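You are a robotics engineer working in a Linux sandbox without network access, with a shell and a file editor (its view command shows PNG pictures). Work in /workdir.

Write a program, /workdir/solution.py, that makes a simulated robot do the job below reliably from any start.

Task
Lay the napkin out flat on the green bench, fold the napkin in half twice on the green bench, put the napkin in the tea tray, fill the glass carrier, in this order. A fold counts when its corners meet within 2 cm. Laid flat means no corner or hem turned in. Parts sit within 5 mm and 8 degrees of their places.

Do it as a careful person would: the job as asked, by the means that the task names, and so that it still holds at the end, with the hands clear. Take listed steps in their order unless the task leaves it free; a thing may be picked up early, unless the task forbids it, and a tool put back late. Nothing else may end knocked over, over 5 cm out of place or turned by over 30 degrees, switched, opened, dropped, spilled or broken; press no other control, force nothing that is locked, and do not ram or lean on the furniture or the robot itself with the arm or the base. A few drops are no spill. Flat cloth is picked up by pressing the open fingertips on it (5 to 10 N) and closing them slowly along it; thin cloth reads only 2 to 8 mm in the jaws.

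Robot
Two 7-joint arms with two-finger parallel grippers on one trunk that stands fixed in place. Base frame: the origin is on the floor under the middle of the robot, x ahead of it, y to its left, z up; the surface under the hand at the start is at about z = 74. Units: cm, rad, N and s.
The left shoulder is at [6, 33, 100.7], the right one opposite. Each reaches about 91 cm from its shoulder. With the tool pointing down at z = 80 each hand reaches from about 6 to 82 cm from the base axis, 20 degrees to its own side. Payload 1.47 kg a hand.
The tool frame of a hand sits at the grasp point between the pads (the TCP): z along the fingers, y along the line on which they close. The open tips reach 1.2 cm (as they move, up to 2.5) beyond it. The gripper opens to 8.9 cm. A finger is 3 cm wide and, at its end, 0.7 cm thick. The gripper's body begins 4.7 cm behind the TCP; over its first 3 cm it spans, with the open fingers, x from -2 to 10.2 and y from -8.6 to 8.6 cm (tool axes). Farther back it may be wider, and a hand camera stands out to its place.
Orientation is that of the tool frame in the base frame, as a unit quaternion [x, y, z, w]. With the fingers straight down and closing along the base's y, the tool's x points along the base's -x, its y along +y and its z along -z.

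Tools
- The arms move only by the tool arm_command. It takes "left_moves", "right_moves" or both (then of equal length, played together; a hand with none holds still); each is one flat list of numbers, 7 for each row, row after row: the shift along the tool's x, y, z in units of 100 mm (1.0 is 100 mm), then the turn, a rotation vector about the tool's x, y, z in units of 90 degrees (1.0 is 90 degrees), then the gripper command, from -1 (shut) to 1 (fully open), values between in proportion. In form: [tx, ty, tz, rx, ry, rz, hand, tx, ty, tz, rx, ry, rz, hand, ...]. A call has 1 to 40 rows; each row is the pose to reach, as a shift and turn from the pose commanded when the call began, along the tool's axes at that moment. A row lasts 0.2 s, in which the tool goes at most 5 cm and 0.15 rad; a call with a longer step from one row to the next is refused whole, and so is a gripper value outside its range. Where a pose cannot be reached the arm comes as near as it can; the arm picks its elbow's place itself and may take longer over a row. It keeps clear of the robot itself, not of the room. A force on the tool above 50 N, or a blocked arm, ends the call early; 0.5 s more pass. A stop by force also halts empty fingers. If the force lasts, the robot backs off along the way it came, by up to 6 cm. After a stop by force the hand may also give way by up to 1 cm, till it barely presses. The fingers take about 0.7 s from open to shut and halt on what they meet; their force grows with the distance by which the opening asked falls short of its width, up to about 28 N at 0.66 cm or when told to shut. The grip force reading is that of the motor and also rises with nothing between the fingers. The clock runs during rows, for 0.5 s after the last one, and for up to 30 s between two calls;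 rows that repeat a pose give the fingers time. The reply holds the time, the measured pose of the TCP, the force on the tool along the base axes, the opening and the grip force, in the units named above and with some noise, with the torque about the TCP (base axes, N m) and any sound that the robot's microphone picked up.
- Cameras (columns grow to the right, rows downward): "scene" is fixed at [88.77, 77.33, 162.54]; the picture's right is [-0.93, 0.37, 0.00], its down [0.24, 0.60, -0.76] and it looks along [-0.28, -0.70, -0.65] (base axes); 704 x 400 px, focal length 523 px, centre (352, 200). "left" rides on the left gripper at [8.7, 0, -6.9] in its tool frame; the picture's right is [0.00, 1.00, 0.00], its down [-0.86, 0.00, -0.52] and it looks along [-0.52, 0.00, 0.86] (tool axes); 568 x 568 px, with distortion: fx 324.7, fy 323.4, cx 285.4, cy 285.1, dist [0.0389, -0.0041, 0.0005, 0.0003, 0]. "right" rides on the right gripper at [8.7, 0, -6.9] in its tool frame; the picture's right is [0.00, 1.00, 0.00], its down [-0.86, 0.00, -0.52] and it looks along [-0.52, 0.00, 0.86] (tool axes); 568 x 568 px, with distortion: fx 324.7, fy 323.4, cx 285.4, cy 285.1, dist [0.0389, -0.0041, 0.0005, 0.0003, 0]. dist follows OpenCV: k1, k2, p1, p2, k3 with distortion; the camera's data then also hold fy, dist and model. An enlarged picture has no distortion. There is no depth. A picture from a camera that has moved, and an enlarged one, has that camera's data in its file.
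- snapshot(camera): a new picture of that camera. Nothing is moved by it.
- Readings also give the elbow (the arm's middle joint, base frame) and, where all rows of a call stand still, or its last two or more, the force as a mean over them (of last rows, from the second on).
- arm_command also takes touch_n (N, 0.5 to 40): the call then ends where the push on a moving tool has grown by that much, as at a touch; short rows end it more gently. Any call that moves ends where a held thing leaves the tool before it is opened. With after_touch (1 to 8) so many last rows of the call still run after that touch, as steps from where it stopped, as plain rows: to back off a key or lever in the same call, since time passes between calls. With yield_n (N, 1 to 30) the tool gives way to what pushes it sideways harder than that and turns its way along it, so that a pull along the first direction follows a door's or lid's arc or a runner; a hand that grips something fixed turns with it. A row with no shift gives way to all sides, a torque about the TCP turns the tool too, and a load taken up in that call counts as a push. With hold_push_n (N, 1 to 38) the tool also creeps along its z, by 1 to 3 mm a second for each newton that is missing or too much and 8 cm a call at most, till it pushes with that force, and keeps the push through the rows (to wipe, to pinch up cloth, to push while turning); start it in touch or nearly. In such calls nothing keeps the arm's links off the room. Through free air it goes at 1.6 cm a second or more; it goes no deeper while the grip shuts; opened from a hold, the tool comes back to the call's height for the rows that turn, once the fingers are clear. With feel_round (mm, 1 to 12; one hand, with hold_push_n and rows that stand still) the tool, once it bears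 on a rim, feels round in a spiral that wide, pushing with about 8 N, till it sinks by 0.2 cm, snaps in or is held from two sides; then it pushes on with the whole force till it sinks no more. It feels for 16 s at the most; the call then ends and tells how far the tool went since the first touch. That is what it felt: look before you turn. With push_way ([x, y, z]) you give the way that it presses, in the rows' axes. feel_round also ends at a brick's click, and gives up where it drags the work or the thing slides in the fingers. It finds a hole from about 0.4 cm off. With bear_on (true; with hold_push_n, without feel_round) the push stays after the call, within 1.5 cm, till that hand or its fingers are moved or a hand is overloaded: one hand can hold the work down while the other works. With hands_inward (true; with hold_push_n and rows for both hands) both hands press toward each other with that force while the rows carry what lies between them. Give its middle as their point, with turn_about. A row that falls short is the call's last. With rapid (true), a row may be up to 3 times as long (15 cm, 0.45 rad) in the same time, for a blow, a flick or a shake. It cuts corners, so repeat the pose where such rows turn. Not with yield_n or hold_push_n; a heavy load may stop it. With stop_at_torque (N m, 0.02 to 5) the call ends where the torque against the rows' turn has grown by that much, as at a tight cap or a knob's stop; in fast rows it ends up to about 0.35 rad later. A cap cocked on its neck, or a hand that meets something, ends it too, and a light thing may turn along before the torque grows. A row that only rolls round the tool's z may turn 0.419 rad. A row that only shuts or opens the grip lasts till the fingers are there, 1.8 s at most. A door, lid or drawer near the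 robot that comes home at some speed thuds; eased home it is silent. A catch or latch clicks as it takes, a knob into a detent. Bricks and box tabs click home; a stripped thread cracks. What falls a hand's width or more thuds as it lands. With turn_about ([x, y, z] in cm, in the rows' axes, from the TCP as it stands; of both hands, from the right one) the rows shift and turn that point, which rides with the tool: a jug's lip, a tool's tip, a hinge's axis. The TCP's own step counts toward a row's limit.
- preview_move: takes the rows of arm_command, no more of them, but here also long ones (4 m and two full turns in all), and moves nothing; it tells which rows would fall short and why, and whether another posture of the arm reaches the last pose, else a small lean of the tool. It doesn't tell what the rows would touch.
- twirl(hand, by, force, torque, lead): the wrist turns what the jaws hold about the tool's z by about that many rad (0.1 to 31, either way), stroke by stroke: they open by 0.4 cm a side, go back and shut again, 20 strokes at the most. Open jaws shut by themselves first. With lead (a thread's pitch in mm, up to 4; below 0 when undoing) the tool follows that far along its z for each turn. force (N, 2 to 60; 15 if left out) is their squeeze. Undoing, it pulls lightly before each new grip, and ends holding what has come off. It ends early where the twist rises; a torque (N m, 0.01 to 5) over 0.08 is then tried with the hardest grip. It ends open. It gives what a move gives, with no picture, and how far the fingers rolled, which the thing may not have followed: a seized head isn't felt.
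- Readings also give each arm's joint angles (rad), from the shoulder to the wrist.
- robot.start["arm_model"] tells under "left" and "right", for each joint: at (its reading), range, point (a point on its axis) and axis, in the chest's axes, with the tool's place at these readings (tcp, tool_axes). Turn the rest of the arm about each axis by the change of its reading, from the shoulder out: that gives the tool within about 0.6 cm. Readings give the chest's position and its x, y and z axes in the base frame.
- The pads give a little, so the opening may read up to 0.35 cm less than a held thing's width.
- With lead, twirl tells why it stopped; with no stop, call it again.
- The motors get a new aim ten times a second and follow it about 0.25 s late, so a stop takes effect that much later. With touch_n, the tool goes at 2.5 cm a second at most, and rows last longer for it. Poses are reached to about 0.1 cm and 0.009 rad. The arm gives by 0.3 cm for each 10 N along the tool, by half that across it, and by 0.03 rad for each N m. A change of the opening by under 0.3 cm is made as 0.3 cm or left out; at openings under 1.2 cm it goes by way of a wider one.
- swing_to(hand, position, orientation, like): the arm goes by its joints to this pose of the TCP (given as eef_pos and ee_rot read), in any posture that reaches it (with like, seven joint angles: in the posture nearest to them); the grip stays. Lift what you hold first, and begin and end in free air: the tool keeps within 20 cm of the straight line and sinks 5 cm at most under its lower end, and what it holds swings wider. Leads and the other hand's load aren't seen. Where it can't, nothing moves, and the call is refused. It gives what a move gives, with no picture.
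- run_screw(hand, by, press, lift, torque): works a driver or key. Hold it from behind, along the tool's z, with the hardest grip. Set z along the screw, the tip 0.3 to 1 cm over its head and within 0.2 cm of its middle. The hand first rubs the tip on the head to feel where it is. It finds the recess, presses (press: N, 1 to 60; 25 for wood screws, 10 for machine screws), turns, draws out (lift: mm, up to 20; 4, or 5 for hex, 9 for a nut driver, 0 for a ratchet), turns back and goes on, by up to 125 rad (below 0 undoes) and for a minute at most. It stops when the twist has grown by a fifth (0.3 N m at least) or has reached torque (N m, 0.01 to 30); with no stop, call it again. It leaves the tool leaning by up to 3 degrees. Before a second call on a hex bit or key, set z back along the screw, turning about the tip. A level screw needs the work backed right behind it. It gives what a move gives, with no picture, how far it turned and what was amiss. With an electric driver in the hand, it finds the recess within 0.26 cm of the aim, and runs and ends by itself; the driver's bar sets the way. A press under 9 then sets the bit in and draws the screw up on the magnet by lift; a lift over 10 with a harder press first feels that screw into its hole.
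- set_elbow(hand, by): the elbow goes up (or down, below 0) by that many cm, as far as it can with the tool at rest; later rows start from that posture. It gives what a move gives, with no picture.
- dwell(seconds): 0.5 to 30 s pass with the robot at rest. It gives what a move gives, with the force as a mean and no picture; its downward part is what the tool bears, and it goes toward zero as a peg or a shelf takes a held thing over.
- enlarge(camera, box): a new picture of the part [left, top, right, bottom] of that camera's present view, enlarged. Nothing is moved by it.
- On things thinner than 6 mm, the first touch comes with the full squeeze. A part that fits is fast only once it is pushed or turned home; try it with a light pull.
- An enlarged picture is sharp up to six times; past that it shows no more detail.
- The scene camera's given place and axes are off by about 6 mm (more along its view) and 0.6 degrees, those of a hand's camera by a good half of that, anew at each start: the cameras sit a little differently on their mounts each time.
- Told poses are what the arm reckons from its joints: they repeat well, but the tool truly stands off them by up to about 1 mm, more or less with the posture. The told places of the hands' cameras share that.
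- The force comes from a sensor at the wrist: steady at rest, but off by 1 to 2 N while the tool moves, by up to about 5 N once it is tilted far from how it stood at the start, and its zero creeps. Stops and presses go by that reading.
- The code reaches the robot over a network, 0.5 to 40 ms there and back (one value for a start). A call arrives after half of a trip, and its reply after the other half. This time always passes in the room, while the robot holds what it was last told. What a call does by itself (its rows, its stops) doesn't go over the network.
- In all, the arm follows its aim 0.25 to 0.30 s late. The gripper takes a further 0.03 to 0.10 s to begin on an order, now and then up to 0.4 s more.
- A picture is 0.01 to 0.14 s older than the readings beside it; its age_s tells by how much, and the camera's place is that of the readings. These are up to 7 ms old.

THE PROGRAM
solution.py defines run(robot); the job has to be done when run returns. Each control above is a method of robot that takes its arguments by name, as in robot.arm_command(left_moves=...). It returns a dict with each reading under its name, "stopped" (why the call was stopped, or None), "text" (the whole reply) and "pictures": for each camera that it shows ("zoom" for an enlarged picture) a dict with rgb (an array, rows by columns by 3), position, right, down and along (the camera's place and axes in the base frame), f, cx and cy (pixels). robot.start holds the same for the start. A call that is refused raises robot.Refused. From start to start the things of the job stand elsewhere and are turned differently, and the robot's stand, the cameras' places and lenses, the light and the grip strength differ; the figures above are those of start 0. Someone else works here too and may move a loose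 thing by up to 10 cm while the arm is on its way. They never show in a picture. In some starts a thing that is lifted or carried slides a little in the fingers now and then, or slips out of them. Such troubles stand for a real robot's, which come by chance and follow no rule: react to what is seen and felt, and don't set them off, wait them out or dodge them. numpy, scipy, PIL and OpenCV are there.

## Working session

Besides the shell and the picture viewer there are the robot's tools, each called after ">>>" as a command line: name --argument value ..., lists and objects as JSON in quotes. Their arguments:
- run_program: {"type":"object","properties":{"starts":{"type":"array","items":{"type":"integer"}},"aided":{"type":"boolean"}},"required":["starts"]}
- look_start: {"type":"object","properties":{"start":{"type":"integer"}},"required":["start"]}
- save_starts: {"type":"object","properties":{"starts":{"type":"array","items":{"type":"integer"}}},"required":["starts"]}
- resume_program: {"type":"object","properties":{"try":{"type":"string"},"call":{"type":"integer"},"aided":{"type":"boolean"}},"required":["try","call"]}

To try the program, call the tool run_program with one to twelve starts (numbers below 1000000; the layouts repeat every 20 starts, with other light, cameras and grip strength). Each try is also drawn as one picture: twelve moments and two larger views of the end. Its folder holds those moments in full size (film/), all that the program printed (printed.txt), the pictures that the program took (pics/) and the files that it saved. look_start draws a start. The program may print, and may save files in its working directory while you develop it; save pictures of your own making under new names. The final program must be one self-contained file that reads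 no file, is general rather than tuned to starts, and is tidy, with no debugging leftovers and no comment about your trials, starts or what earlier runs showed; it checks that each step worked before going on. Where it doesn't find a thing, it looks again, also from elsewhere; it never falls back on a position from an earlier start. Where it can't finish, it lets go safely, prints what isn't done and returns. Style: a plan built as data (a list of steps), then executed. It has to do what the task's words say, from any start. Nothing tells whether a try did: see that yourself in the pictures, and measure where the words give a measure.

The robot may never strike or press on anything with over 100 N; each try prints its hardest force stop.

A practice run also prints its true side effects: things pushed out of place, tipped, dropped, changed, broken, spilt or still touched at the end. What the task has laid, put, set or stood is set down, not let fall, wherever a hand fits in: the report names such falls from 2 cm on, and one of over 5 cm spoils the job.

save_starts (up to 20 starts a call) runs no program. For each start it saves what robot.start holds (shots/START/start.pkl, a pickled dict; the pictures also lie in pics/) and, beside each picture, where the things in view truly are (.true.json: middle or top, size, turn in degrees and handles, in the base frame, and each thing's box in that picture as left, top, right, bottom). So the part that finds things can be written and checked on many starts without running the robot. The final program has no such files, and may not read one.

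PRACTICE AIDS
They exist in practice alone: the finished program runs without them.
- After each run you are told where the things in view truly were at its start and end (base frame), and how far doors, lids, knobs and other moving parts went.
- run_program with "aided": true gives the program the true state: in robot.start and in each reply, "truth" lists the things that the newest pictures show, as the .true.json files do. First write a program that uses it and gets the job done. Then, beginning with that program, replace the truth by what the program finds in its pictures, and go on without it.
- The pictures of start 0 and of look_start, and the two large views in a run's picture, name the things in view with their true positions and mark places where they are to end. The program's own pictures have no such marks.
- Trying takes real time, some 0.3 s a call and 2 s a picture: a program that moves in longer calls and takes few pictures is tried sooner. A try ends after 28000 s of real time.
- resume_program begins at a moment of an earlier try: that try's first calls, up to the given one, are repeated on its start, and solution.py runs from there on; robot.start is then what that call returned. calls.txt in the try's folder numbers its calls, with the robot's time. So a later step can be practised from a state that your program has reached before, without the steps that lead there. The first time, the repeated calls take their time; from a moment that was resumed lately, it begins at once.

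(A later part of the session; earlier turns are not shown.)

```bash
cd /workdir && cat parts/p5_arms.py parts/p6_bench.py
```

```text
# ---------------------------------------------------------------- poses of a hand
@dataclass(frozen=True)
class Pose:
    """A hand's pose. The jaws close across yaw; lean is the way the fingers point off the vertical."""
    x: float
    y: float
    z: float
    yaw: float = 90.0
    lean_x: float = 0.0
    lean_y: float = 0.0
    grip: float = OPEN

    @property
    def xy(self):
        return np.array([self.x, self.y])

    @property
    def place(self):
        return np.array([self.x, self.y, self.z])

    @property
    def lean(self):
        return np.array([self.lean_x, self.lean_y])

    @cached_property
    def axes(self):
        tilt = cv2.Rodrigues(np.radians([self.lean_y, -self.lean_x, 0.0]))[0]
        cos, sin = unit(self.yaw)
        return tilt @ np.array([[-cos, -sin, 0], [-sin, cos, 0], [0, 0, -1]])

    @property
    def tip(self):
        """The point between the fingertips."""
        return self.place + tip_length(self.grip) * self.axes[:, 2]

    @property
    def numbers(self):
        return np.array([self.x, self.y, self.z, self.yaw, self.lean_x, self.lean_y, self.grip])

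    def but(self, xy=None, lean=None, **changes):
        if xy is not None:
            changes.update(x=xy[0], y=xy[1])
        if lean is not None:
            changes.update(lean_x=lean[0], lean_y=lean[1])
        return replace(self, **changes)

    def over(self, height, surface=BENCH):
        """The same pose with the lowest point of the fingertips that high over a surface."""
        down = np.abs(self.axes[2])
        return self.but(z=surface + height + down @ [1.0, self.grip / 2 + 0.5, tip_length(self.grip)])

    def tip_at(self, xy):
        """The same pose with the point between the fingertips over xy."""
        return self.but(xy=xy - tip_length(self.grip) * self.axes[:2, 2])


def tip_length(grip):
    """How far the fingertips reach beyond the TCP."""
    return np.interp(grip, (0, 2, 4.5, 6, 7.5, OPEN), (2.55, 2.55, 2.4, 2.15, 1.75, 1.2))


def wrist_of(hand, pose):
    along = pose.axes[:, 2]
    flange = pose.place - 24.7 * along
    across = SHOULDER[hand] - flange
    across = across - (across @ along) * along
    return flange + 7.6 * across / norm(across)


def bearing(hand, xy):
    return heading(xy - SHOULDER[hand][:2])


def elbow_of(hand, wrist):
    """The place of the elbow when it stands straight up between shoulder and wrist."""
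    span = norm(wrist - SHOULDER[hand])
    way = (wrist - SHOULDER[hand]) / span
    up = np.array([0, 0, 1.0]) - way[2] * way
    along = np.clip((span ** 2 + 29.8 ** 2 - 35.1 ** 2) / (2 * span), -29.8, 29.8)
    return SHOULDER[hand] + along * way + math.sqrt(29.8 ** 2 - along ** 2) * up / norm(up)


def within_reach(hand, pose):
    """Whether the arm takes this pose, with the wrist bent and the last joint inside its range."""
    wrist = wrist_of(hand, pose)
    forearm = wrist - elbow_of(hand, wrist)
    return (14 < norm(wrist - SHOULDER[hand]) < 62.7 and forearm @ pose.axes[:, 2] < 0.9 * norm(forearm)
            and norm((wrist - SHOULDER[hand])[:2]) > 10 and norm(pose.xy - SHOULDER[hand][:2]) > 24
            and 22 < pose.yaw - bearing(hand, pose.xy) < 338)


def leant_to_reach(hand, pose):
    """The pose with as much outward lean added as the arm needs to reach it."""
    for extra in range(0, 60, 2):
        leant = pose.but(lean=pose.lean + extra * unit(bearing(hand, pose.xy)))
        if norm(wrist_of(hand, leant) - SHOULDER[hand]) < 61.5 or norm(leant.lean) > 52:
            break
    return leant


def tips_pose(hand, xy, height, yaw, grip=0.0, lean=(0, 0)):
    """The pose that has the fingertips this high over xy, leaning outward if the reach asks for it."""
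    for extra in range(0, 60, 2):
        pose = Pose(0, 0, 0, yaw, *(lean + extra * unit(bearing(hand, xy))), grip).over(height).tip_at(xy)
        if norm(wrist_of(hand, pose) - SHOULDER[hand]) < 61.5 or norm(pose.lean) > 52:
            break
    return pose


def hand_points(pose):
    """Points that fill the shape of the fingers, the gripper and its camera."""
    half, tip = pose.grip / 2, tip_length(pose.grip)
    flare = 5.0 + 0.8 * half
    boxes = [((-2.3, 2.3), (-flare, flare), (-8, -4.4)), ((-3.7, 3.7), (-5.2, 5.2), (-15, -8)),
             ((-5.6, -3.7), (-2.5, 2.5), (-12, -7.7)), ((7.4, 10.9), (-1.5, 1.5), (-10, -6.3)),
             ((3.7, 9), (0, 0), (-12, -12))]
    for side in (-1, 1):
        boxes += [((-1.5, 1.5), (side * half, side * (half + 0.7)), (tip - 0.8, tip)),
                  ((-1.5, 1.5), (side * half, side * (half + 1.4)), (-1.5, tip - 0.8)),
                  ((-1.8, 1.8), (side * half, side * (half + 3.0)), (-4.4, -2.5))]
    points = [np.stack(np.meshgrid(*[np.linspace(a, b, 1 + math.ceil(abs(b - a) / 1.6)) for a, b in box]), -1)
              for box in boxes]
    return pose.place + np.vstack([box.reshape(-1, 3) for box in points]) @ pose.axes.T


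def arm_points(hand, pose):
    """Points along the middle of the wrist and the forearm, with the elbow up."""
    wrist = wrist_of(hand, pose)
    stem = pose.place - np.arange(16, 29, 3)[:, None] * pose.axes[:, 2]
    return np.vstack([stem, np.linspace(wrist, elbow_of(hand, wrist), 12)])


def gap_between(poses):
    """The least distance between the two arms."""
    parts = [[(hand_points(poses[hand]), 0.3), (arm_points(hand, poses[hand]), 5.0)] for hand in HANDS]
    return min(cKDTree(a).query(b)[0].min() - ra - rb for (a, ra), (b, rb) in itertools.product(*parts))


def clearance(pose, posts):
    """The least distance of a hand from upright cylinders, given as rows (x, y, radius, top)."""
    points = hand_points(pose)[:, None]
    beside, above = norm(points[..., :2] - posts[:, :2]) - posts[:, 2], points[..., 2] - posts[:, 3]
    outside = np.hypot(np.maximum(beside, 0), np.maximum(above, 0))
    return (outside + np.minimum(np.maximum(beside, above), 0)).min(initial=99.0)


# ---------------------------------------------------------------- moving the arms
class Arms:
    """Moves both arms through poses and keeps their newest readings."""

    def __init__(self, robot):
        self.robot, self.reading = robot, robot.start
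        self.grip = {hand: self.width(hand) if robot.start[hand + "_gripper_force"] < 8 else 0.0
                     for hand in HANDS}
        self.mounts = {hand: np.zeros(6) for hand in HANDS}

    def width(self, hand):
        return self.reading[hand + "_gripper_width"]

    def holds(self, hand):
        """Whether a hand is shut on something."""
        return self.grip[hand] == 0 and self.width(hand) > 0.07

    def force(self, hand):
        return np.array(self.reading[hand + "_wrist_force"])

    def pose(self, hand):
        place = np.array(self.reading[hand + "_eef_pos"], float)
        axes = Rotation.from_quat(self.reading[hand + "_ee_rot"]).as_matrix()
        lean = axes[:2, 2] / np.sinc(np.arccos(np.clip(-axes[2, 2], -1, 1)) / np.pi) * 180 / np.pi
        yaw = -heading((Pose(0, 0, 0, 0, *lean).axes.T @ axes)[:2, 0])
        roll = np.degrees(self.reading[hand + "_joint angles"][6]) * (1 if hand == "left" else -1)
        rough = bearing(hand, place[:2]) + 180 + roll
        return Pose(*place, rough + wrap(yaw - rough), *lean, self.grip[hand])

    def look(self, hand):
        return View(self.robot.snapshot(camera=hand)["pictures"][hand], self.mounts[hand])

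    def move(self, *stops, step=4.5, fast=False, **options):
        """Go through stops, each a dict of poses by hand, with "step" for its own cm per row.

        Returns why the move was stopped, or None.
        """
        now = {hand: self.pose(hand).numbers for hand in HANDS if any(hand in stop for stop in stops)}
        rows = []
        for stop in stops:
            goal = {hand: stop[hand].numbers if hand in stop else now[hand] for hand in now}
            count = stop.get("rows", 1)
            for hand in now:
                change = goal[hand] - now[hand]
                count = max(count, math.ceil(norm(change[:3]) / stop.get("step", 9.0 if fast else step)),
                            math.ceil(norm(change[3:6]) / (20 if fast else 7.5)))
            rows += [{hand: Pose(*(now[hand] + (goal[hand] - now[hand]) * (k + 1) / count)) for hand in now}
                     for k in range(count)]
            now = goal
        while rows:
            count = 1
            while count < min(len(rows), 40) and all(
                    np.abs(pose.numbers - rows[0][hand].numbers)[3:6].sum() < 150
                    for hand, pose in rows[count].items()):
                count += 1
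            part, rows = rows[:count], rows[count:]
            moves = {hand + "_moves": [number for row in part for number in self.row(hand, row[hand])]
                     for hand in now}
            try:
                self.reading = self.robot.arm_command(**moves, **options, **({"rapid": True} if fast else {}))
            except self.robot.Refused as refusal:
                trace("refused", refusal)  # DBG
                return str(refusal)
            trace_move(self, part[-1])  # DBG
            self.grip.update({hand: pose.grip for hand, pose in part[-1].items()})
            if self.reading["stopped"]:
                return self.reading["stopped"]
            if "out of reach" in self.reading["text"]:
                return "out of reach"
        return None

    def row(self, hand, goal):
        """A pose as a row of arm_command."""
        now = self.pose(hand)
        turn = Rotation.from_matrix(now.axes.T @ goal.axes).as_rotvec()
        numbers = [*((goal.place - now.place) @ now.axes / 10), *(turn / (np.pi / 2)),
                   np.clip(2 * goal.grip / OPEN - 1, -1, 1)]
        return [float(number) for number in numbers]

    def arrived(self, poses, slack=0.5):
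        return all(norm(self.pose(hand).place - pose.place) < slack
                   and norm((self.pose(hand).numbers - pose.numbers)[3:6]) < 4 for hand, pose in poses.items())

    def untwist(self, hand):
        """Swing an arm whose joints have drifted back to the posture with the elbow straight up."""
        joints = self.reading[hand + "_joint angles"]
        if abs(joints[2]) < 0.7 and abs(joints[4]) < 1.4 and joints[5] > 0:
            return
        pose, side = self.pose(hand), 1 if hand == "left" else -1
        way = bearing(hand, pose.xy)
        pose = pose.but(z=max(pose.z, CLEAR + 4), yaw=np.clip(pose.yaw, way + 40, way + 320))
        pose = leant_to_reach(hand, pose)
        like = np.radians([-side * way, 0, 0, 120, 0, 70, side * (pose.yaw - way - 180)])
        try:
            self.reading = self.robot.swing_to(hand=hand, position=pose.place.tolist(), like=like.tolist(),
                                               orientation=Rotation.from_matrix(pose.axes).as_quat().tolist())
            trace_move(self, {hand: pose})  # DBG
        except self.robot.Refused as refusal:
            trace("refused swing", refusal)  # DBG
            return

    def travel(self, poses):
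        """Take empty hands to poses, over everything on the bench. Returns whether they got there."""
        for _ in range(2):
            low = {hand: self.pose(hand) for hand in poses if self.pose(hand).z < CLEAR - 0.5}
            if low:
                self.move({hand: leant_to_reach(hand, pose.but(z=CLEAR)) for hand, pose in low.items()},
                          fast=True)
            for hand in poses:
                self.untwist(hand)
            stops = [poses]
            if any(pose.z < CLEAR for pose in poses.values()):
                high = {hand: leant_to_reach(hand, pose.but(z=max(pose.z, CLEAR)))
                        for hand, pose in poses.items()}
                stops = [high, high, {**poses, "step": 5.0}]
            if self.move(*stops, fast=True) is None and self.arrived(poses):
                return True
        return False


# ---------------------------------------------------------------- what stands where
class Bench:
    """Finds the things on the bench and remembers where they were last seen."""

    def __init__(self, arms):
        self.arms = arms
        self.napkin = self.tray = self.carrier = None
        self.glasses = []
        self.front = 0.0            # x of the bench's front edge

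    def posts(self, without=None):
        """Everything that a hand must keep clear of, as upright cylinders."""
        posts = [(*glass, GLASS_RADIUS, GLASS_RIM) for glass in self.glasses if glass is not without]
        posts += [(*ring, FLOOR_RADIUS, RING_HEIGHT + WIRE) for ring in ring_places(self.carrier)]
        posts.append((*self.carrier[:2], 2.2, HANDLE_TOP))
        corners = square(self.tray[:2], self.tray[2], TRAY_HALF - 0.4)
        for a, b in zip(corners, np.roll(corners, 1, 0)):
            posts += [(*point, 0.55, TRAY_RIM) for point in np.linspace(a, b, 26)[1:-1]]
        return np.array(posts)

    def park(self, hand):
        """A pose to the side, out of the other hand's way."""
        side = 1 if hand == "left" else -1
        yaw = np.clip(self.arms.pose(hand).yaw, 60, 270)
        return Pose(38, self.napkin[1] + side * 36, CLEAR + 8, yaw, grip=self.arms.grip[hand])

    def view_pose(self, hand, centre, height, yaw):
        """The pose, if any, that has the camera this high over a place and the fingers beside it."""
        for tilt in (16, 22, 10, 4):
            pose = Pose(0, 0, 0, yaw, *(-tilt * unit(yaw)))
            eye = at_height(centre + 0.01 * height * (tilt - 16) * unit(yaw), BENCH + height)
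            pose = Pose(*(eye - pose.axes @ CAMERA), yaw, *pose.lean)
            if within_reach(hand, pose):
                return pose
        return None

    def view(self, hand, centre, height, yaws):
        """Look down on a place, from the first of the yaws that the arm reaches, else from nearer."""
        other = HANDS[hand == "left"]
        for back, yaw in itertools.product(range(0, 30, 3), yaws):
            pose = self.view_pose(hand, centre - back * unit(bearing(hand, centre)), height, yaw)
            if pose is None:
                continue
            poses = {hand: pose}
            crowded = gap_between({hand: pose, other: self.arms.pose(other)}) < 6
            if self.arms.holds(other):
                if crowded:
                    continue
            elif crowded or norm(self.arms.pose(other).xy - centre) < 30:
                poses[other] = self.park(other)
            if self.arms.travel(poses):
                return self.arms.look(hand)
        raise Failure("no view of the bench could be reached")

    def handy_yaws(self, hand, yaws=(90, 180, 270)):
        return sorted(yaws, key=lambda yaw: abs(yaw - self.arms.pose(hand).yaw))

    def survey(self):
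        """Find everything from several sides, and from that the errors of the hands' cameras."""
        scene = View(self.arms.robot.start["pictures"]["scene"])
        middle = np.array([50.0, -15.0])
        cloth = Cloth(Map(scene, middle, 45, BENCH + 2, cell=0.25))
        self.napkin = cloth.centre if cloth.found else middle
        tray, carrier = find_tray(scene, middle, 70), find_carrier(scene, middle, 45)
        tray = self.napkin - (0, 30) if tray is None else tray[:2]
        carrier = self.napkin + (0, 30) if carrier is None else carrier[:2]
        trace("scene", self.napkin, tray, carrier)  # DBG
        beside = carrier - (9, 0)
        tour = [("left", beside, 36, 45), ("left", carrier, 24, 150), ("left", beside, 36, 260)]
        turns = self.handy_yaws("right", (70, 270))
        tour += [("right", tray, 42, turns[0]), ("right", (tray + self.napkin) / 2, 30, 180),
                 ("right", self.napkin + (0, 6), 45, turns[1])]
        search = [("left", np.array([x, y]), 45, 180) for x, y in ((40, 10), (58, 20), (58, 0))]
        search += [("right", np.array([x, y]), 45, 180) for x, y in ((45, -55), (58, -35), (45, -15))]
        views = []
        for count, (hand, centre, height, yaw) in enumerate(tour + search, 1):
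            views.append((hand, self.view(hand, centre, height, [yaw, 180])))
            if count >= len(tour) and self.take_stock(views):
                return
        raise Failure("the tray, the carrier or the glasses were not found")

    def take_stock(self, views):
        """Calibrate the cameras on these views and note what they show. True if nothing is missing."""
        self.arms.mounts = calibrate([(hand, view, landmarks(view, view.place[:2])) for hand, view in views])
        views = [View(view.picture, self.arms.mounts[hand]) for hand, view in views]
        trays, carriers = ([pose for view in views if (pose := find(view, view.place[:2], 35)) is not None]
                           for find in (find_tray, find_carrier))
        if not trays or not carriers:
            return False
        self.tray, self.carrier = trays[0], carriers[0]
        seen = np.reshape([glass for view in views for glass in find_glasses(view, view.place[:2], 35)
                           if norm(glass - ring_places(self.carrier)).min() > 4.5], (-1, 2))
        self.glasses = []
        for glass in seen:
            same = seen[norm(seen - glass) < 1]
            if len(same) > 1 and all(norm(glass - known) > 4 for known in self.glasses):
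                self.glasses.append(same.mean(0))
        for view in views:
            chart = Map(view, view.place[:2], 40, cell=0.5)
            green = ndimage.binary_opening(bare_bench(chart), iterations=2)
            if green.any():
                self.front = min(self.front or 99.0, chart.grid[largest_patch(green, green)][:, 0].min())
        trace("stock", self.arms.mounts, "rms %.3f" % calibrate.rms, self.tray, self.carrier, self.glasses, self.front)  # DBG
        return len(self.glasses) >= 4

    def see_napkin(self, hand="right", whole=True, height=45.0, z=BENCH + 0.2):
        """The napkin as seen from above, whole if it can be."""
        best = None
        for attempt, shift in enumerate([(0, 0), (0, 0), (8, 0), (-8, 0), (0, -20), (0, 20)]):
            order = np.roll(self.handy_yaws(hand), -attempt)
            view = self.view(hand, self.napkin + shift, height + 3 * min(attempt, 2), order)
            cloth = Cloth(Map(view, view.place[:2], 40, z, cell=0.2))
            if cloth.found:
                self.napkin = (cloth.outline.min(0) + cloth.outline.max(0)) / 2
                cloth = Cloth(Map(view, self.napkin, 28, z), self.front + 1.5)
                trace_cloth(cloth)  # DBG
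                if cloth.found and (cloth.whole or not whole):
                    return cloth
                if cloth.found and best is not None:
                    return max(best, cloth, key=lambda seen: seen.area)
                best = cloth if cloth.found else None
        raise Failure("the napkin was not found")

    def free_spot(self):
        """The centre and turn at which the flat napkin has most room and is well in reach."""
        posts = self.posts()
        nearest = max(32.0, self.front + 3.0) + NAPKIN / 2
        margins = posts[:, 2] + 0.8 * (posts[:, 3] > TRAY_RIM)

        def merit(spot):
            room = (square_distance(posts[:, :2], spot[:2], spot[2], NAPKIN / 2) - margins).min()
            return min(room, 2 + 0.2 * (room - 2)) - 0.1 * (spot[0] - nearest) - 0.04 * abs(spot[2])

        spots = itertools.product(nearest + np.arange(0, 4, 1.5),
                                  np.arange(self.tray[1] + 24, self.tray[1] + 48, 0.25), range(-10, 11, 2))
        spot = max(map(np.array, spots), key=merit)
        return spot[:2], spot[2]
```

```bash
cd /workdir && cat parts/p7_pinch.py parts/p8_napkin.py
```

```text
# ---------------------------------------------------------------- pinching cloth
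PINCH = 4.5                         # opening of the jaws for a pinch beside a corner
ALONG, INSIDE = 3.25, 1.6           # the middle of that pinch: along one hem, and in from it


@dataclass
class Hold:
    """How a hand takes the napkin: its pose with the open fingertips on the cloth."""
    pose: Pose
    cost: float = 0.0
    tip: Tip = None
    way: float = None       # heading of the finger that moves; None if both close on the middle

    def outward(self, pose):
        """The way in which the moving finger opens when the hand is at a pose."""
        return np.zeros(2) if self.way is None else unit(self.way + pose.yaw - self.pose.yaw)

    def with_jaws(self, pose, grip):
        """A pose with the jaws opened or shut."""
        return pose.but(xy=pose.xy + self.outward(pose) * (grip - pose.grip) / 2, grip=grip)

    def carried_to(self, pose):
        """The hold after the shut hand has carried it to a pose."""
        turn, pose = pose.yaw - self.pose.yaw, self.with_jaws(pose, self.pose.grip)
        tip = replace(self.tip, xy=pose.tip[:2] + turned(self.tip.xy - self.pose.tip[:2], turn),
                      hems=tuple(hem + turn for hem in self.tip.hems))
        return Hold(pose, 0.0, tip, self.way + turn)


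class Fingers:
    """Pinches pleats in the napkin, and lets them go again."""

    def __init__(self, arms, bench):
        self.arms, self.bench = arms, bench

    def pressing(self, hand, xy, yaw, grip):
        """The most upright hold, if any, with both fingertips on the bench and room for the hand."""
        posts, holds, tray = self.bench.posts(), [], self.bench.tray
        if square_distance(xy, tray[:2], tray[2], TRAY_HALF) < 0:
            return None
        for lean in (0, 7, -7, 14, -14, 21, -21, 28, -28, 35, -35, 42, -42):
            pose = Pose(0, 0, 0, yaw, *(lean * unit(yaw)), grip).over(0).tip_at(xy)
            ends = [pose.but(xy=pose.xy + side * grip / 2 * unit(yaw + 90)) for side in (1, -1)]
            if len(holds) < 3 and all(within_reach(hand, end) for end in ends + [pose.over(6)]):
                room = clearance(pose, posts)
                holds.append(Hold(pose, abs(lean) / 20 + 2 * max(0.0, 1.0 - room) if room > 0.25 else np.inf))
        best = min(holds, key=lambda hold: hold.cost, default=None)
        return best if best and np.isfinite(best.cost) else None

    def options(self, hand, tip):
        """The ways for a hand to pinch a tip, with the jaws closing along one of its hems."""
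        holds = []
        for side, turn in itertools.product((0, 1), (90, 270)):
            xy, way = tip.pinch_place(side), tip.hems[side] + 180
            hold = self.pressing(hand, xy, bearing(hand, xy) + (way + turn - bearing(hand, xy)) % 360, PINCH)
            if hold:
                cost = hold.cost + abs(hold.pose.yaw - self.arms.pose(hand).yaw) / 400 + 2 * tip.cramped[side]
                holds.append(Hold(hold.pose, cost, tip, way))
        return holds

    def aim(self, hand, hold):
        """The hold corrected by a close look, or None if the cloth is no longer there."""
        cloth = Cloth(Map(self.arms.look(hand), hold.tip.xy, 12, BENCH + 0.2, cell=0.06))
        trace_cloth(cloth, "aim", [hold.tip.xy, hold.pose.tip[:2]])  # DBG
        if not cloth.found:
            return None
        tips = [tip for tip in cloth.tips() if norm(tip.xy - hold.tip.xy) < (2.5 if tip.match > 0.9 else 1.0)]
        places = np.array([tip.xy for tip in tips]) if tips else cloth.outline
        shift = places[norm(places - hold.tip.xy).argmin()] - hold.tip.xy
        trace("   aim", hand, shift, [round(t.match, 2) for t in tips])  # DBG
        if norm(shift) > 2.5:
            return None
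        if not tips:        # an edge that stands off the bench shows aside
            shift = shift / 2
        aimed = replace(hold, tip=replace(hold.tip, xy=hold.tip.xy + shift),
                        pose=hold.pose.but(xy=hold.pose.xy + shift))
        return aimed if clearance(aimed.pose, self.bench.posts()) > 0.15 else hold

    def approach(self, holds):
        """Bring the hands over their holds, and an idle hand out of the way."""
        above = {hand: hold.pose.over(5.5) for hand, hold in holds.items()}
        for hand in HANDS:
            if (hand not in holds and not self.arms.holds(hand)
                    and gap_between({**above, hand: self.arms.pose(hand)}) < 12):
                above[hand] = self.bench.park(hand)
        return self.arms.travel(above)

    def pinch(self, holds, push=7.0):
        """Press the fingertips on the cloth, close them and lift a little. Returns the holds that took."""
        arms = self.arms
        if not arms.move({hand: hold.pose.over(1.4) for hand, hold in holds.items()},
                         {**{hand: hold.pose.over(0.05) for hand, hold in holds.items()}, "step": 0.5}):
            down = {hand: arms.pose(hand) for hand in holds}
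            shut = {hand: holds[hand].with_jaws(pose, 0.0) for hand, pose in down.items()}
            arms.move({**down, "rows": 3}, {**shut, "rows": EXP["rows"]}, hold_push_n=push)
        arms.move({hand: arms.pose(hand).but(z=arms.pose(hand).z + 2.5) for hand in holds}, step=1.5)
        trace("   lifted", [arms.width(h) for h in holds])  # DBG
        return self.still_held(holds)

    def still_held(self, holds):
        return {hand: hold for hand, hold in holds.items() if self.arms.holds(hand)}

    def iron(self, holds, pull=0.0):
        """Press the pleats on the bench and open the fingers on them, which draws them flat; then pull."""
        arms = self.arms
        arms.move({hand: arms.pose(hand).over(0.1) for hand in holds}, step=0.8)
        down = {hand: arms.pose(hand) for hand in holds}
        spread = {hand: hold.with_jaws(down[hand], hold.pose.grip + EXP["more"]) for hand, hold in holds.items()}
        pulled = {hand: pose.but(xy=pose.xy + pull * holds[hand].outward(pose)) for hand, pose in spread.items()}
        arms.move({**down, "rows": 2}, {**spread, "rows": EXP["rows"]}, {**pulled, "step": 0.9},
                  hold_push_n=EXP["iron"])
        trace("   ironed", [(arms.pose(h).z, arms.force(h)) for h in holds])  # DBG
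        arms.move({hand: arms.pose(hand).over(5) for hand in holds}, step=2.0)

    def give_up(self):
        """Lower whatever cloth is still held as far as there is room, and let it go."""
        arms, posts, low = self.arms, self.bench.posts(), {}
        for hand in filter(arms.holds, HANDS):
            pose = arms.pose(hand)
            low[hand] = next((pose.over(height) for height in (1, 3, 6, 10, 15)
                              if clearance(pose.over(height).but(grip=3), posts) > 1), pose)
        if low:
            arms.move(low, step=3.0)
            arms.move({**{hand: arms.pose(hand).but(grip=3.0) for hand in low}, "rows": 2})


# ---------------------------------------------------------------- laying the napkin out
BACK = 0.7          # a hand lands this far inward, so that the cloth outside its fingers is not turned under


def fling(poses_at, length, run):
    """Stops that swing hanging cloth outward and draw it back down onto the bench, slowly at the end."""
    return [{**poses_at(rest, height), "step": step} for rest, height, step in
            ((run, length + 1.5, 11.0), (run / 2 + 2, length / 2 + 3, 11.0), (6.0, 6.0, 11.0), (0.0, 4.0, 2.5))]


class Spreader:
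    """Lifts the napkin by the best corners in sight and drags it down onto the bench, till it lies flat."""

    def __init__(self, arms, bench):
        self.arms, self.bench, self.fingers = arms, bench, Fingers(arms, bench)
        self.held = {}              # the holds that hands still have
        self.failed = []            # where a pinch came to nothing
        self.centre, self.turn = None, 0.0
        self.flings = 0             # how often the napkin was laid down since it was last let go

    def lay_flat(self):
        for _ in range(EXP["tries"]):
            self.centre, self.turn = self.bench.free_spot()
            free = "left" if "right" in self.held else "right"
            cloth = self.bench.see_napkin(free, whole=not self.held)
            if not self.held and cloth.is_flat():
                return
            if DBG["t"] > EXP["until"]: break  # DBG
            choice = self.choose(cloth)
            if self.held and self.flings < EXP["flings"] and (choice is None or not self.by_hem(choice[0])):
                self.lay_by_one()
            elif choice is not None and self.flings < 6 and all(choice[0].get(hand) is hold for hand, hold in self.held.items()):
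                self.take_and_lay(*choice)
            elif self.held:
                self.let_go(self.held)
            else:
                raise Failure("no part of the napkin is in reach")
        raise Failure("the napkin did not come to lie flat")

    def let_go(self, hands, pull=0.0):
        self.fingers.iron({hand: self.held.pop(hand) for hand in list(hands)}, pull)
        self.flings *= bool(self.held)

    def note_holds(self):
        self.held = {hand: hold.carried_to(self.arms.pose(hand))
                     for hand, hold in self.fingers.still_held(self.held).items()}

    def take_and_lay(self, holds, way):
        new = {hand: hold for hand, hold in holds.items() if hand not in self.held}
        reached = self.fingers.approach(new)
        aimed = {hand: self.fingers.aim(hand, hold) if reached else None for hand, hold in new.items()}
        if None not in aimed.values():
            self.held.update(self.fingers.pinch(aimed))
        self.note_holds()
        self.failed += [hold.pose.xy for hand, hold in new.items() if hand not in self.held
                        and (aimed[hand] is None or None not in aimed.values())]
        if len(self.held) == len(holds):
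            self.failed = []
            if len(holds) == 1 or not self.lay_by_two(way) and self.held:
                self.lay_by_one()
            self.bench.napkin = self.centre

    def pairs(self, cloth):
        """Pairs of tips to lift the napkin by, each with a price; a tip and None for one hand."""
        own = [hold.tip for hold in self.held.values()]
        tips = own + [tip for tip in cloth.tips() if all(norm(tip.xy - other.xy) > 9 for other in own)]
        if cloth.area > 0.72 * NAPKIN ** 2:
            corners = [next((tip for tip in own if norm(tip.xy - corner.xy) < 7), corner)
                       for corner in cloth.corners()]
            for a, b in zip(corners, np.roll(corners, 1)):
                alike = a.is_corner and b.is_corner and (a.striped + b.striped) % 2 == 0
                yield a.doubt + b.doubt + 3 * alike + max(0.0, 32 - norm(a.xy - b.xy)) / 2, a, b
        for a, b in itertools.product([tip for tip in tips if tip.is_corner or tip in own], tips + cloth.edges()):
            apart = norm(a.xy - b.xy)
            if a.is_corner and b.is_corner and (a.striped + b.striped) % 2 and 23 < apart < NAPKIN + 2.5:
                yield 2 + a.doubt + b.doubt + max(0.0, 32 - apart) / 3, a, b
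            elif 25 < apart < 40:
                yield 14 + a.doubt + b.doubt / 2 + abs(apart - 32) / 2 + b.opening / 30, a, b
        for tip in [] if own else tips + cloth.edges():
            yield 30 + (tip.doubt if tip.is_corner else 20 - norm(tip.xy - cloth.centre) / 3), tip, None

    def choose(self, cloth):
        """The cheapest holds that the arms can take and lay down, and the heading of that drag."""
        best, least = None, np.inf
        for price, a, b in sorted(self.pairs(cloth), key=lambda pair: pair[0]):
            for left, right in ((a, b), (b, a)):
                tips = {hand: tip for hand, tip in zip(HANDS, (left, right)) if tip is not None}
                kept = {hand: hold for hand, hold in self.held.items() if tips[hand] is hold.tip}
                cost, way = price + 5 * (len(tips) == 1 and EXP['keeper'] not in tips) + 5 * (len(kept) < len(self.held)), None
                if len(tips) == 2:
                    across = 90 + wrap(heading(left.xy - right.xy) - 90)
                    cost += abs(across - 90) / 60 if -15 < across < 150 else np.inf
                    way = self.turn + 180 * ((cloth.centre - left.xy) @ unit(across - 90) > 0)
                if cost >= least:
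                    continue
                options = [[kept[hand]] if hand in kept else self.fingers.options(hand, tip)
                           for hand, tip in tips.items()]
                priced = [(cost + self.price(holds := dict(zip(tips, choice))), holds)
                          for choice in itertools.product(*options)]
                for total, holds in sorted(priced, key=lambda entry: entry[0]):
                    if total < least and (way is None or self.path(holds, way) is not None):
                        best, least = (holds, way), total
        if best: trace("holds", least, best[1], {h: (k.tip.xy, round(k.tip.match, 2), k.tip.striped, k.pose.numbers[3:6].round(), round(k.way)) for h, k in best[0].items()})  # DBG
        return best

    def price(self, holds):
        """What speaks against these holds; jaws that close across the hem would crease all of it."""
        cost = sum(hold.cost + sum(3 for place in self.failed if norm(hold.pose.xy - place) < 2)
                   for hold in holds.values())
        if len(holds) == 2:
            across = heading(holds["left"].tip.xy - holds["right"].tip.xy)
            cost += sum(abs(wrap(hold.way - across, 180)) / 30 for hold in holds.values())
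        return cost

    @staticmethod
    def by_hem(holds):
        if len(holds) < 2:
            return False
        a, b = (hold.tip for hold in holds.values())
        return (a.missing is not None and b.missing is not None
                or a.is_corner and b.is_corner and (a.striped + b.striped) % 2 == 1)

    def path(self, holds, way, span=None):
        """The poses that lift the napkin by two holds, and those that lay it down; None if there is no way."""
        shut = {hand: hold.with_jaws(hold.pose, 0.0) for hand, hold in holds.items()}
        left, right = (shut[hand].tip[:2] for hand in HANDS)
        if norm(left - right) < 19.5:
            return None
        across, line = 90 + wrap(heading(holds["left"].tip.xy - holds["right"].tip.xy) - 90), self.turn + 90
        span = span or float(np.clip(norm(left - right) - 1.0, 20.0, 28.0))
        yaws, offsets, outside = {}, {}, []
        for hand, toward in zip(HANDS, (across + 180, across)):     # a corner's hem turns into the line
            tip = holds[hand].tip
            turn = line - across + tip.is_corner * min((wrap(toward - hem) for hem in tip.hems), key=abs)
            yaws[hand] = shut[hand].yaw + turn
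            outside.append(turned(tip.xy - shut[hand].tip[:2], turn))
        ahead = np.clip(np.array(outside) @ unit(way), 1.5, 6.0) if self.by_hem(holds) else np.full(2, 7.0)
        aside = -np.mean(outside, 0) @ unit(line) if self.by_hem(holds) else 0.0
        length = NAPKIN - max(3.0, ahead.mean()) if self.by_hem(holds) else 31.0
        for hand, side, gap in zip(HANDS, (1, -1), ahead):
            offsets[hand] = side * span / 2 * unit(line) + (ahead.mean() - gap) * unit(way)

        def poses(middle, height, turn=0.0, yaws=yaws):
            return {hand: tips_pose(hand, middle + turned(offset, turn), height, yaws[hand])
                    for hand, offset in offsets.items()}

        for shift in sorted(np.arange(-3, 5, 0.5), key=abs):
            end = self.centre + (NAPKIN / 2 - ahead.mean()) * unit(way) + (aside - shift) * unit(line)
            landing = {hand: self.landing(hand, holds[hand], end + offsets[hand], yaws[hand]) for hand in holds}
            if None not in landing.values():
                break
        else:
            return None
        run = next((run for run in range(int(length) + 14, 26, -1) if (end - run * unit(way))[0] > 24 and all(
            within_reach(*entry) for entry in poses(end - run * unit(way), length + 1.5).items())), None)
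        if run is None:
            return None
        rise = [{hand: leant_to_reach(hand, pose.over(12)) for hand, pose in shut.items()}]
        for share in (0.33, 0.66, 1):
            rise.append(poses(between((left + right) / 2, self.centre + aside * unit(line), share),
                              min(length + 6, between(18, 1.6 * length, share)), (1 - share) * (across - line),
                              {hand: between(shut[hand].yaw, yaws[hand], share) for hand in holds}))
        down = fling(lambda rest, height: poses(end - rest * unit(way), height), length, run)
        down[-1].update({hand: pose.over(4.0) for hand, pose in landing.items()})
        landed = {hand: pose.over(0.6).but(xy=pose.xy - BACK * holds[hand].outward(pose))
                  for hand, pose in landing.items()}
        opened = {hand: hold.pose for hand, hold in holds.items()}
        if min(gap_between(stop) for stop in [opened, shut, *rise, down[0], landed]) < 2.5:
            return None
        return rise, down, landed

    def landing(self, hand, hold, xy, yaw):
        """The pose, if any, in which a shut hand can press its pleat on the bench at xy and open."""
        opened = hold.with_jaws(Pose(*xy, 0, yaw, grip=0.0), hold.pose.grip + EXP["more"])
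        room = self.fingers.pressing(hand, opened.xy, yaw, opened.grip)
        return room and hold.with_jaws(room.pose, 0.0)

    def lay_by_two(self, way):
        """Let the napkin hang from both hands, draw it taut and drag it down. False if that went wrong."""
        arms, holds = self.arms, self.held
        path = self.path(holds, way)
        done = path is not None and not arms.move(*path[0]) and all(map(arms.holds, HANDS))
        if done:
            arms.move({hand: arms.pose(hand).but(xy=arms.pose(hand).xy + 9 * side * unit(self.turn + 90))
                       for hand, side in zip(HANDS, (1, -1))}, step=1.0, touch_n=2.5)
            taut = (arms.pose("left").tip - arms.pose("right").tip)[:2] @ unit(self.turn + 90)
            trace("   taut", taut, [arms.force(h) for h in HANDS], [arms.width(h) for h in HANDS])  # DBG
            trace_truth("   hung")  # DBG
            rise, down, landed = self.path(holds, way, float(np.clip(taut - EXP["slack"], 20.0, 31.0))) or path
            arms.move(rise[-1], *down, {**landed, "step": 1.2}, fast=True)
            done = arms.arrived(landed, 1.0) and all(map(arms.holds, HANDS))
            trace_truth("   laid %s" % [arms.pose(h).tip[:2].round(1) for h in holds])  # DBG
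        self.note_holds()
        if done:
            kept = [] if self.by_hem(holds) else [hand for hand in HANDS if holds[hand].tip.is_corner][:1]
            self.flings += 2
            self.let_go([hand for hand in HANDS if hand not in kept], 0 if kept else BACK + 0.8)
        elif len(self.held) == 2:
            self.fingers.give_up()
            self.held = {}
        return done

    def lay_by_one(self):
        """Let the napkin hang from one hand and drag it down slantwise, for the other hand to take."""
        (hand, hold), = self.held.items()
        arms, side = self.arms, 1 if hand == "left" else -1
        other, length = HANDS[hand == "left"], 43.5
        way = self.turn + 180 - side * (28 if hand == "right" else 12)
        end = self.centre + 13.5 * unit(self.turn + 180) + side * (11 if hand == "right" else 6) * unit(self.turn + 90)
        yaw = hold.pose.yaw + wrap(way - hold.tip.outward + EXP["twists"][self.flings % 4])
        yaw = np.clip(yaw, *(bearing(hand, end) + np.array([50, 310])))
        self.flings += 1
        run = next((run for run in range(54, 30, -1)
                    if within_reach(hand, tips_pose(hand, end - run * unit(way), length + 1.5, yaw))), 30)
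        arms.travel({other: self.bench.park(other)})
        start = arms.pose(hand)
        stopped = arms.move({hand: leant_to_reach(hand, start.but(z=start.z + 12))},
                            {hand: tips_pose(hand, self.centre, length + 4, yaw)}, step=7.0, fast=True)
        down = fling(lambda rest, height: {hand: tips_pose(hand, end - rest * unit(way), height, yaw)}, length, run)
        stopped = stopped or arms.move(*down, fast=True)
        trace_truth("   kite %s run %d" % (self.flings, run))  # DBG
        self.note_holds()
        if stopped:
            self.fingers.give_up()
            self.held = {}
```

```bash
cd /workdir && cat parts/p4_things.py dev/dbg.py dev/x1.py dev/stock.py dev/build.py dev/draw.py | cut -c1-400
```

```text
# ---------------------------------------------------------------- tray, glasses and carrier in a picture
def edge_points(chart, mask, beside):
    """Points on the edge of a mask, only where it borders on the mask `beside`."""
    edge = mask & ~ndimage.binary_erosion(mask) | ~mask & ndimage.binary_dilation(mask)
    return chart.grid[edge & (chart.distance(beside) < 0.35) & (chart.distance(~chart.seen) > 0.5)]


def bare_bench(chart):
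    return ((chart.blur(chart.pale, 0.1) < 0.05) & (chart.blur(chart.blue, 0.1) < 0.12)
            & (chart.light > -0.9) & chart.seen)


def fit_outline(distance, points, guesses):
    """The pose (x, y, turn) that puts most points on an outline, and their share."""
    guess = min(guesses, key=lambda pose: np.minimum(np.abs(distance(pose, points[::5])), 1).sum())
    for slack in (0.4, 0.08):
        guess = optimize.least_squares(distance, guess, args=(points,), loss="cauchy",
                                       f_scale=slack, x_scale=(1, 1, 8), max_nfev=30).x
    return guess, np.mean(np.abs(distance(guess, points)) < 0.2)


def find_tray(view, near, half=40.0):
    """The tray's pose (x, y, turn), or None."""
    def blue_patch(chart):
        mask = (chart.blur(chart.blue - chart.red, 0.1) > 0.36) & chart.seen
        mask = ndimage.binary_opening(mask, iterations=2)
        return largest_patch(mask, mask)

    def distance(pose, points):
        foot, scale = chart.lifted(pose[:2], BENCH)
        rim = square_distance(points, pose[:2], pose[2], TRAY_HALF - TRAY_ROUND)
        base = square_distance(points, foot, pose[2], (TRAY_BASE - TRAY_ROUND) * scale)
        return np.minimum(rim, base) - TRAY_ROUND

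    chart = Map(view, near, half, TRAY_RIM, cell=0.25)
    mask = blue_patch(chart)
    if mask.sum() * chart.cell ** 2 < 150:
        return None
    chart = Map(view, chart.grid[mask].mean(0), 24, TRAY_RIM)
    mask = blue_patch(chart)
    points = edge_points(chart, mask, bare_bench(chart))
    if len(points) < 900:
        return None
    centre, _, turn = cv2.minAreaRect(chart.grid[mask].astype(np.float32))
    pose, share = fit_outline(distance, points, [np.array([*centre, turn])])
    pose[2] = wrap(pose[2], 90)
    find_tray.last = (chart, points, share)  # DBG
    return pose if share > 0.6 else None


def find_glasses(view, near, half=25.0):
    """The places of the glasses that stand on the bench, the clearest first."""
    chart = Map(view, near, half, GLASS_RIM)
    pale = chart.blur(chart.pale, 0.1)
    solid = ((chart.blur(pale, 0.15) > 0.082) | (chart.blur(chart.blue, 0.15) > 0.15)
             | (chart.light < -0.9) | ~chart.seen)
    clear = chart.distance(solid) > 0.35
    radius = norm(np.stack(np.mgrid[-34:35, -34:35], -1)) * chart.cell - GLASS_RADIUS
    inside, outside = ((np.abs(radius - side) < 0.2).astype(np.float32) for side in (-0.25, 0.25))
    response = cv2.filter2D(np.clip(pale, -0.03, 0.05), -1,
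                            inside / inside.sum() - outside / outside.sum())
    peaks = (response == ndimage.maximum_filter(response, 21)) & (response > 0.005)
    shifts = np.stack(np.mgrid[-6:7, -6:7], -1).reshape(-1, 2)
    found = []
    for centre in chart.grid[peaks & (chart.blur(solid, 1.3) < 0.4)]:
        ways = unit(np.arange(0, 360, 5))
        ways = ways[chart.sample(clear, centre + (GLASS_RADIUS + 0.3) * ways) > 0.5]
        if len(ways) < 36:
            continue
        for step in (0.07, 0.015):      # the mouth is paler than the bench round it
            centres = centre + step * shifts
            inner, outer = (chart.sample(pale, centres[:, None] + (GLASS_RADIUS + side) * ways)
                            for side in (-0.15, 0.15))
            contrast = np.tanh((inner - outer) / 0.03).mean(1)
            centre = centres[contrast.argmax()]
        if contrast.max() > 0.38:
            found.append((contrast.max(), centre))
        find_glasses.scores.append((contrast.max(), centre))  # DBG
    glasses = []
    for _, centre in sorted(found, key=lambda entry: -entry[0]):
        if all(norm(centre - other) > 1.8 * GLASS_RADIUS for other in glasses):
            glasses.append(centre)
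    return glasses
find_glasses.scores = []  # DBG


def ring_places(carrier):
    return carrier[:2] + RING_OFFSET * unit(carrier[2] + np.array([45.0, 135.0, 225.0, 315.0]))


def find_carrier(view, near, half=25.0):
    """The carrier's pose (x, y, turn), or None."""
    def steel_in(chart, least):
        tint = chart.blur(chart.red - chart.blue, 0.15)
        return ((chart.blur(chart.pale, 0.05) > least) & (np.abs(tint) < 0.15)
                & (chart.light > -1.0) & chart.seen)

    def distance(pose, points):
        places = ring_places(pose)
        rings, scale = chart.lifted(places, RING_HEIGHT)
        to_rings = np.abs(norm(points[:, None] - rings) - RING_RADIUS * scale) - WIRE * scale
        to_floors = norm(points[:, None] - places) - FLOOR_RADIUS
        return np.minimum(to_rings, to_floors).min(1)

    chart = Map(view, near, half, cell=0.2)
    steel = steel_in(chart, 0.08) & (chart.blur(chart.red, 0.5) < 0.175)
    lump = chart.blur(steel, 3.5) - chart.blur(~bare_bench(chart) & chart.seen, 9.0)
    if lump.max() < 0.25:
        return None
    centre = chart.grid[np.unravel_index(lump.argmax(), lump.shape)]
    chart = Map(view, centre, 15, BENCH + 0.2, cell=0.08)
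    points = edge_points(chart, steel_in(chart, 0.06), bare_bench(chart))
    points = points[norm(points - centre) < 11.5]
    if len(points) < 400:
        return None
    guesses = [np.array([*(centre + shift), turn]) for turn in range(0, 90, 10)
               for shift in itertools.product(np.arange(-3, 3.1, 0.75), repeat=2)]
    pose, share = fit_outline(distance, points, guesses)
    pose[2] = wrap(pose[2], 90)
    find_carrier.last = (chart, points, share, lump.max())  # DBG
    return pose if share > 0.6 else None


def landmarks(view, near):
    """Points of the tray, the carrier and the glasses that a view shows."""
    points = [at_height(glass, GLASS_RIM) for glass in find_glasses(view, near, 35)]
    carrier, tray = find_carrier(view, near, 35), find_tray(view, near)
    if carrier is not None:
        points += list(at_height(ring_places(carrier), (BENCH + RING_HEIGHT) / 2))
    if tray is not None:
        points += list(at_height(square(tray[:2], tray[2], TRAY_HALF), TRAY_RIM))
    return np.reshape(points, (-1, 3))


def calibrate(sightings):
    """The errors of both hand cameras that make sightings (hand, view, landmarks) agree."""
    points = np.vstack([marks for _, _, marks in sightings])
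    same = ((norm(points[:, None] - points) < 2.8) & (points[:, None, 2] == points[:, 2])).astype(float)
    same /= same.sum(1, keepdims=True)

    def disagreement(errors):
        mounts = dict(zip(HANDS, errors.reshape(2, 6)))
        places = []
        for hand, view, marks in sightings:
            true = View(view.picture, mounts[hand])
            rays = (marks - view.place) @ view.axes.T @ true.axes
            places.append(true.place + rays * (marks[:, 2:] - true.place[2]) / rays[:, 2:])
        places = np.vstack(places)[:, :2]
        return np.r_[(places - same @ places).ravel() / 0.06, errors / 0.4]

    errors = optimize.least_squares(disagreement, np.zeros(12), loss="soft_l1", f_scale=1.5).x
    calibrate.rms = 0.06 * np.sqrt(np.mean(disagreement(errors)[:-12] ** 2))  # DBG
    return dict(zip(HANDS, errors.reshape(2, 6)))


import time as _time, pickle as _pickle
np.set_printoptions(precision=2,suppress=True,linewidth=220)
_T0=_time.time(); DBG={'n':0,'robot':None,'truth':None,'t':0,'call':0}
def trace(*a):
    import re
    line=' '.join(['%.0f'%DBG['t']]+[str(v) for v in a])
    line=re.sub(r'np.float\d+\(([^)]*)\)',r'\1',line).replace('array(','').replace('])',']').replace("'",'')
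    line=re.sub(r'(\d\.\d\d)\d+',r'\1',re.sub(r' +',' ',line)).replace('[ ','[').replace(' ,',',').replace(' ]',']')
    with open('log.txt','a') as f: print(line,file=f)
def truth(name='napkin'):
    return [t for t in DBG['truth'] or [] if t['name']==name]
def own():
    t=truth(); return np.array(t[0]['own_corners']) if t else None
def trace_move(arms,goal):
    r=arms.reading; DBG['t']=r['time_s']
    odd=[l[:200] for l in r['text'].split('\n') if 'short' in l or 'sound' in l]
    with open('moves.txt','a') as f:
        print(DBG['call'],'%.1f'%r['time_s'],'real %.0f'%(_time.time()-_T0),*[f"{h[0]} {arms.pose(h).numbers[:6].round(1)} w{arms.width(h)} F{r[h+'_wrist_force']} J{np.degrees(r[h+'_joint angles']).round().astype(int)}" for h in goal],r['stopped'] or '',*odd,file=f)
    if odd or r['stopped']: trace('   !!',(r['stopped'] or '')[:90],*odd,*[g.numbers for g in goal.values()])
def trace_truth(tag):
    t=truth()
    if t: trace(tag,'call',DBG['call'],'truth',t[0]['own_corners'],t[0]['lies_open'],t[0]['top_z'])
def save(im,tag):
    DBG['n']+=1; cv2.putText(im,'%d %s t%.0f c%d'%(DBG['n'],tag,DBG['t'],DBG['call']),(4,im.shape[0]-6),0,0.5,(255,255,255),1,cv2.LINE_AA); cv2.imwrite('d%02d_%s.jpg'%(DBG['n'],tag),im)
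def trace_cloth(c,tag='top',extra=()):
    save(draw_cloth(c,truth=own(),extra=extra),tag)
    if tag=='top': trace_truth('   seen area %.0f whole %s'%(c.area,c.found and c.whole))
class Spy:
    def __init__(s,robot): s._r=robot; s.Refused=robot.Refused; s.start=robot.start; DBG['truth']=robot.start.get('truth'); DBG['t']=robot.start.get('time_s',0)
    def __getattr__(s,k):
        def call(**kw):
            DBG['call']+=1
            o=getattr(s._r,k)(**kw)
            if o.get('truth'):
                names={t['name'] for t in o['truth']}
                DBG['truth']=o['truth']+[t for t in DBG['truth'] or [] if t['name'] not in names]
            return o
        return call
import os
EXP=dict(rows=4,more=0.6,iron=4,slack=0.8,tries=14,until=100,keeper='right',flings=4,twists=[0,70,-70,140])
def run(robot):
    v=int(os.getcwd().split('start')[-1]); robot=Spy(robot)
    EXP.update([dict(),dict(keeper='left',flings=1)][v%2])
    trace(EXP)
    arms=Arms(robot); bench=Bench(arms); nap=Spreader(arms,bench)
    try:
        cached_survey(bench,v)
        nap.lay_flat(); trace('FLAT')
    except Failure as e: trace('FAIL',e)
STOCK={"0": [0.24, -0.14, 0.0, 0.37, -0.22, -0.48, -0.19, 0.3, 0.19, 0.24, 0.08, 0.11, 0.03, 53.13, -53.65, -26.92, 59.87, 10.23, -3.51, 46.34, 1.32, 38.1, 14.97, 46.3, 10.11, 37.13, 4.17, 29.1], "1": [0.43, 0.15, -0.12, -0.14, 0.01, 0.05, -0.13, 0.01, -0.38, -0.01, -0.07, -0.11, 0.01, 53.29, -45.69, 5.15, 61.24, 14.49, 2.24, 46.0, 8.94, 37.96, 19.64, 48.33, 19.37, 36.87, 6.44, 29.63], "2": [-0.2,
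def cached_survey(bench,v):
    n=np.array(STOCK[str(v)]); bench.arms.mounts={'left':n[:6],'right':n[6:12]}
    bench.tray,bench.carrier,bench.glasses,bench.front=n[13:16],n[16:19],list(n[19:-1].reshape(-1,2)),n[-1]
    bench.napkin=own()[:,:2].mean(0)+(3,1)
import sys,glob,re
# build.py final | build.py dev [extra.py]
src=''.join(open(f).read() for f in sorted(glob.glob('/workdir/parts/p*.py')))
if sys.argv[1]=='final':
    src='\n'.join(l for l in src.split('\n') if not l.endswith('# DBG')).rstrip()+'\n'
else:
    src+=open('/workdir/dev/draw.py').read()+open('/workdir/dev/dbg.py').read()+''.join(open(f).read() for f in sys.argv[2:])
compile(src,'s','exec'); open('/workdir/solution.py','w').write(src); print(len(src.split('\n')),'lines')
def draw_cloth(c,tips=None,truth=None,extra=(),scale=1.0):
    m=c.chart; im=np.ascontiguousarray(m.rgb[:,:,::-1].clip(0,255).astype(np.uint8))
    px=lambda p:tuple(int(round(v)) for v in (np.asarray(p)[:2]-m.origin)/m.cell)
    if c.found:
        for p in c.outline[::8]: cv2.circle(im,px(p),1,(255,255,0),-1)
        for t in (c.tips() if tips is None else tips):
            col=(0,255,0) if t.is_corner else (0,0,255)
            cv2.circle(im,px(t.xy),4,col,1)
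            if t.match>0: cv2.putText(im,'%.2f/%d'%(t.match,t.striped),px(t.xy+2.2*unit(t.outward)-[2,0]),0,0.45,col,1,cv2.LINE_AA)
    for p in (truth if truth is not None else []): cv2.drawMarker(im,px(p),(255,0,255),cv2.MARKER_TILTED_CROSS,9,2)
    for p in extra: cv2.drawMarker(im,px(p),(0,255,255),cv2.MARKER_CROSS,11,1)
    return im
```

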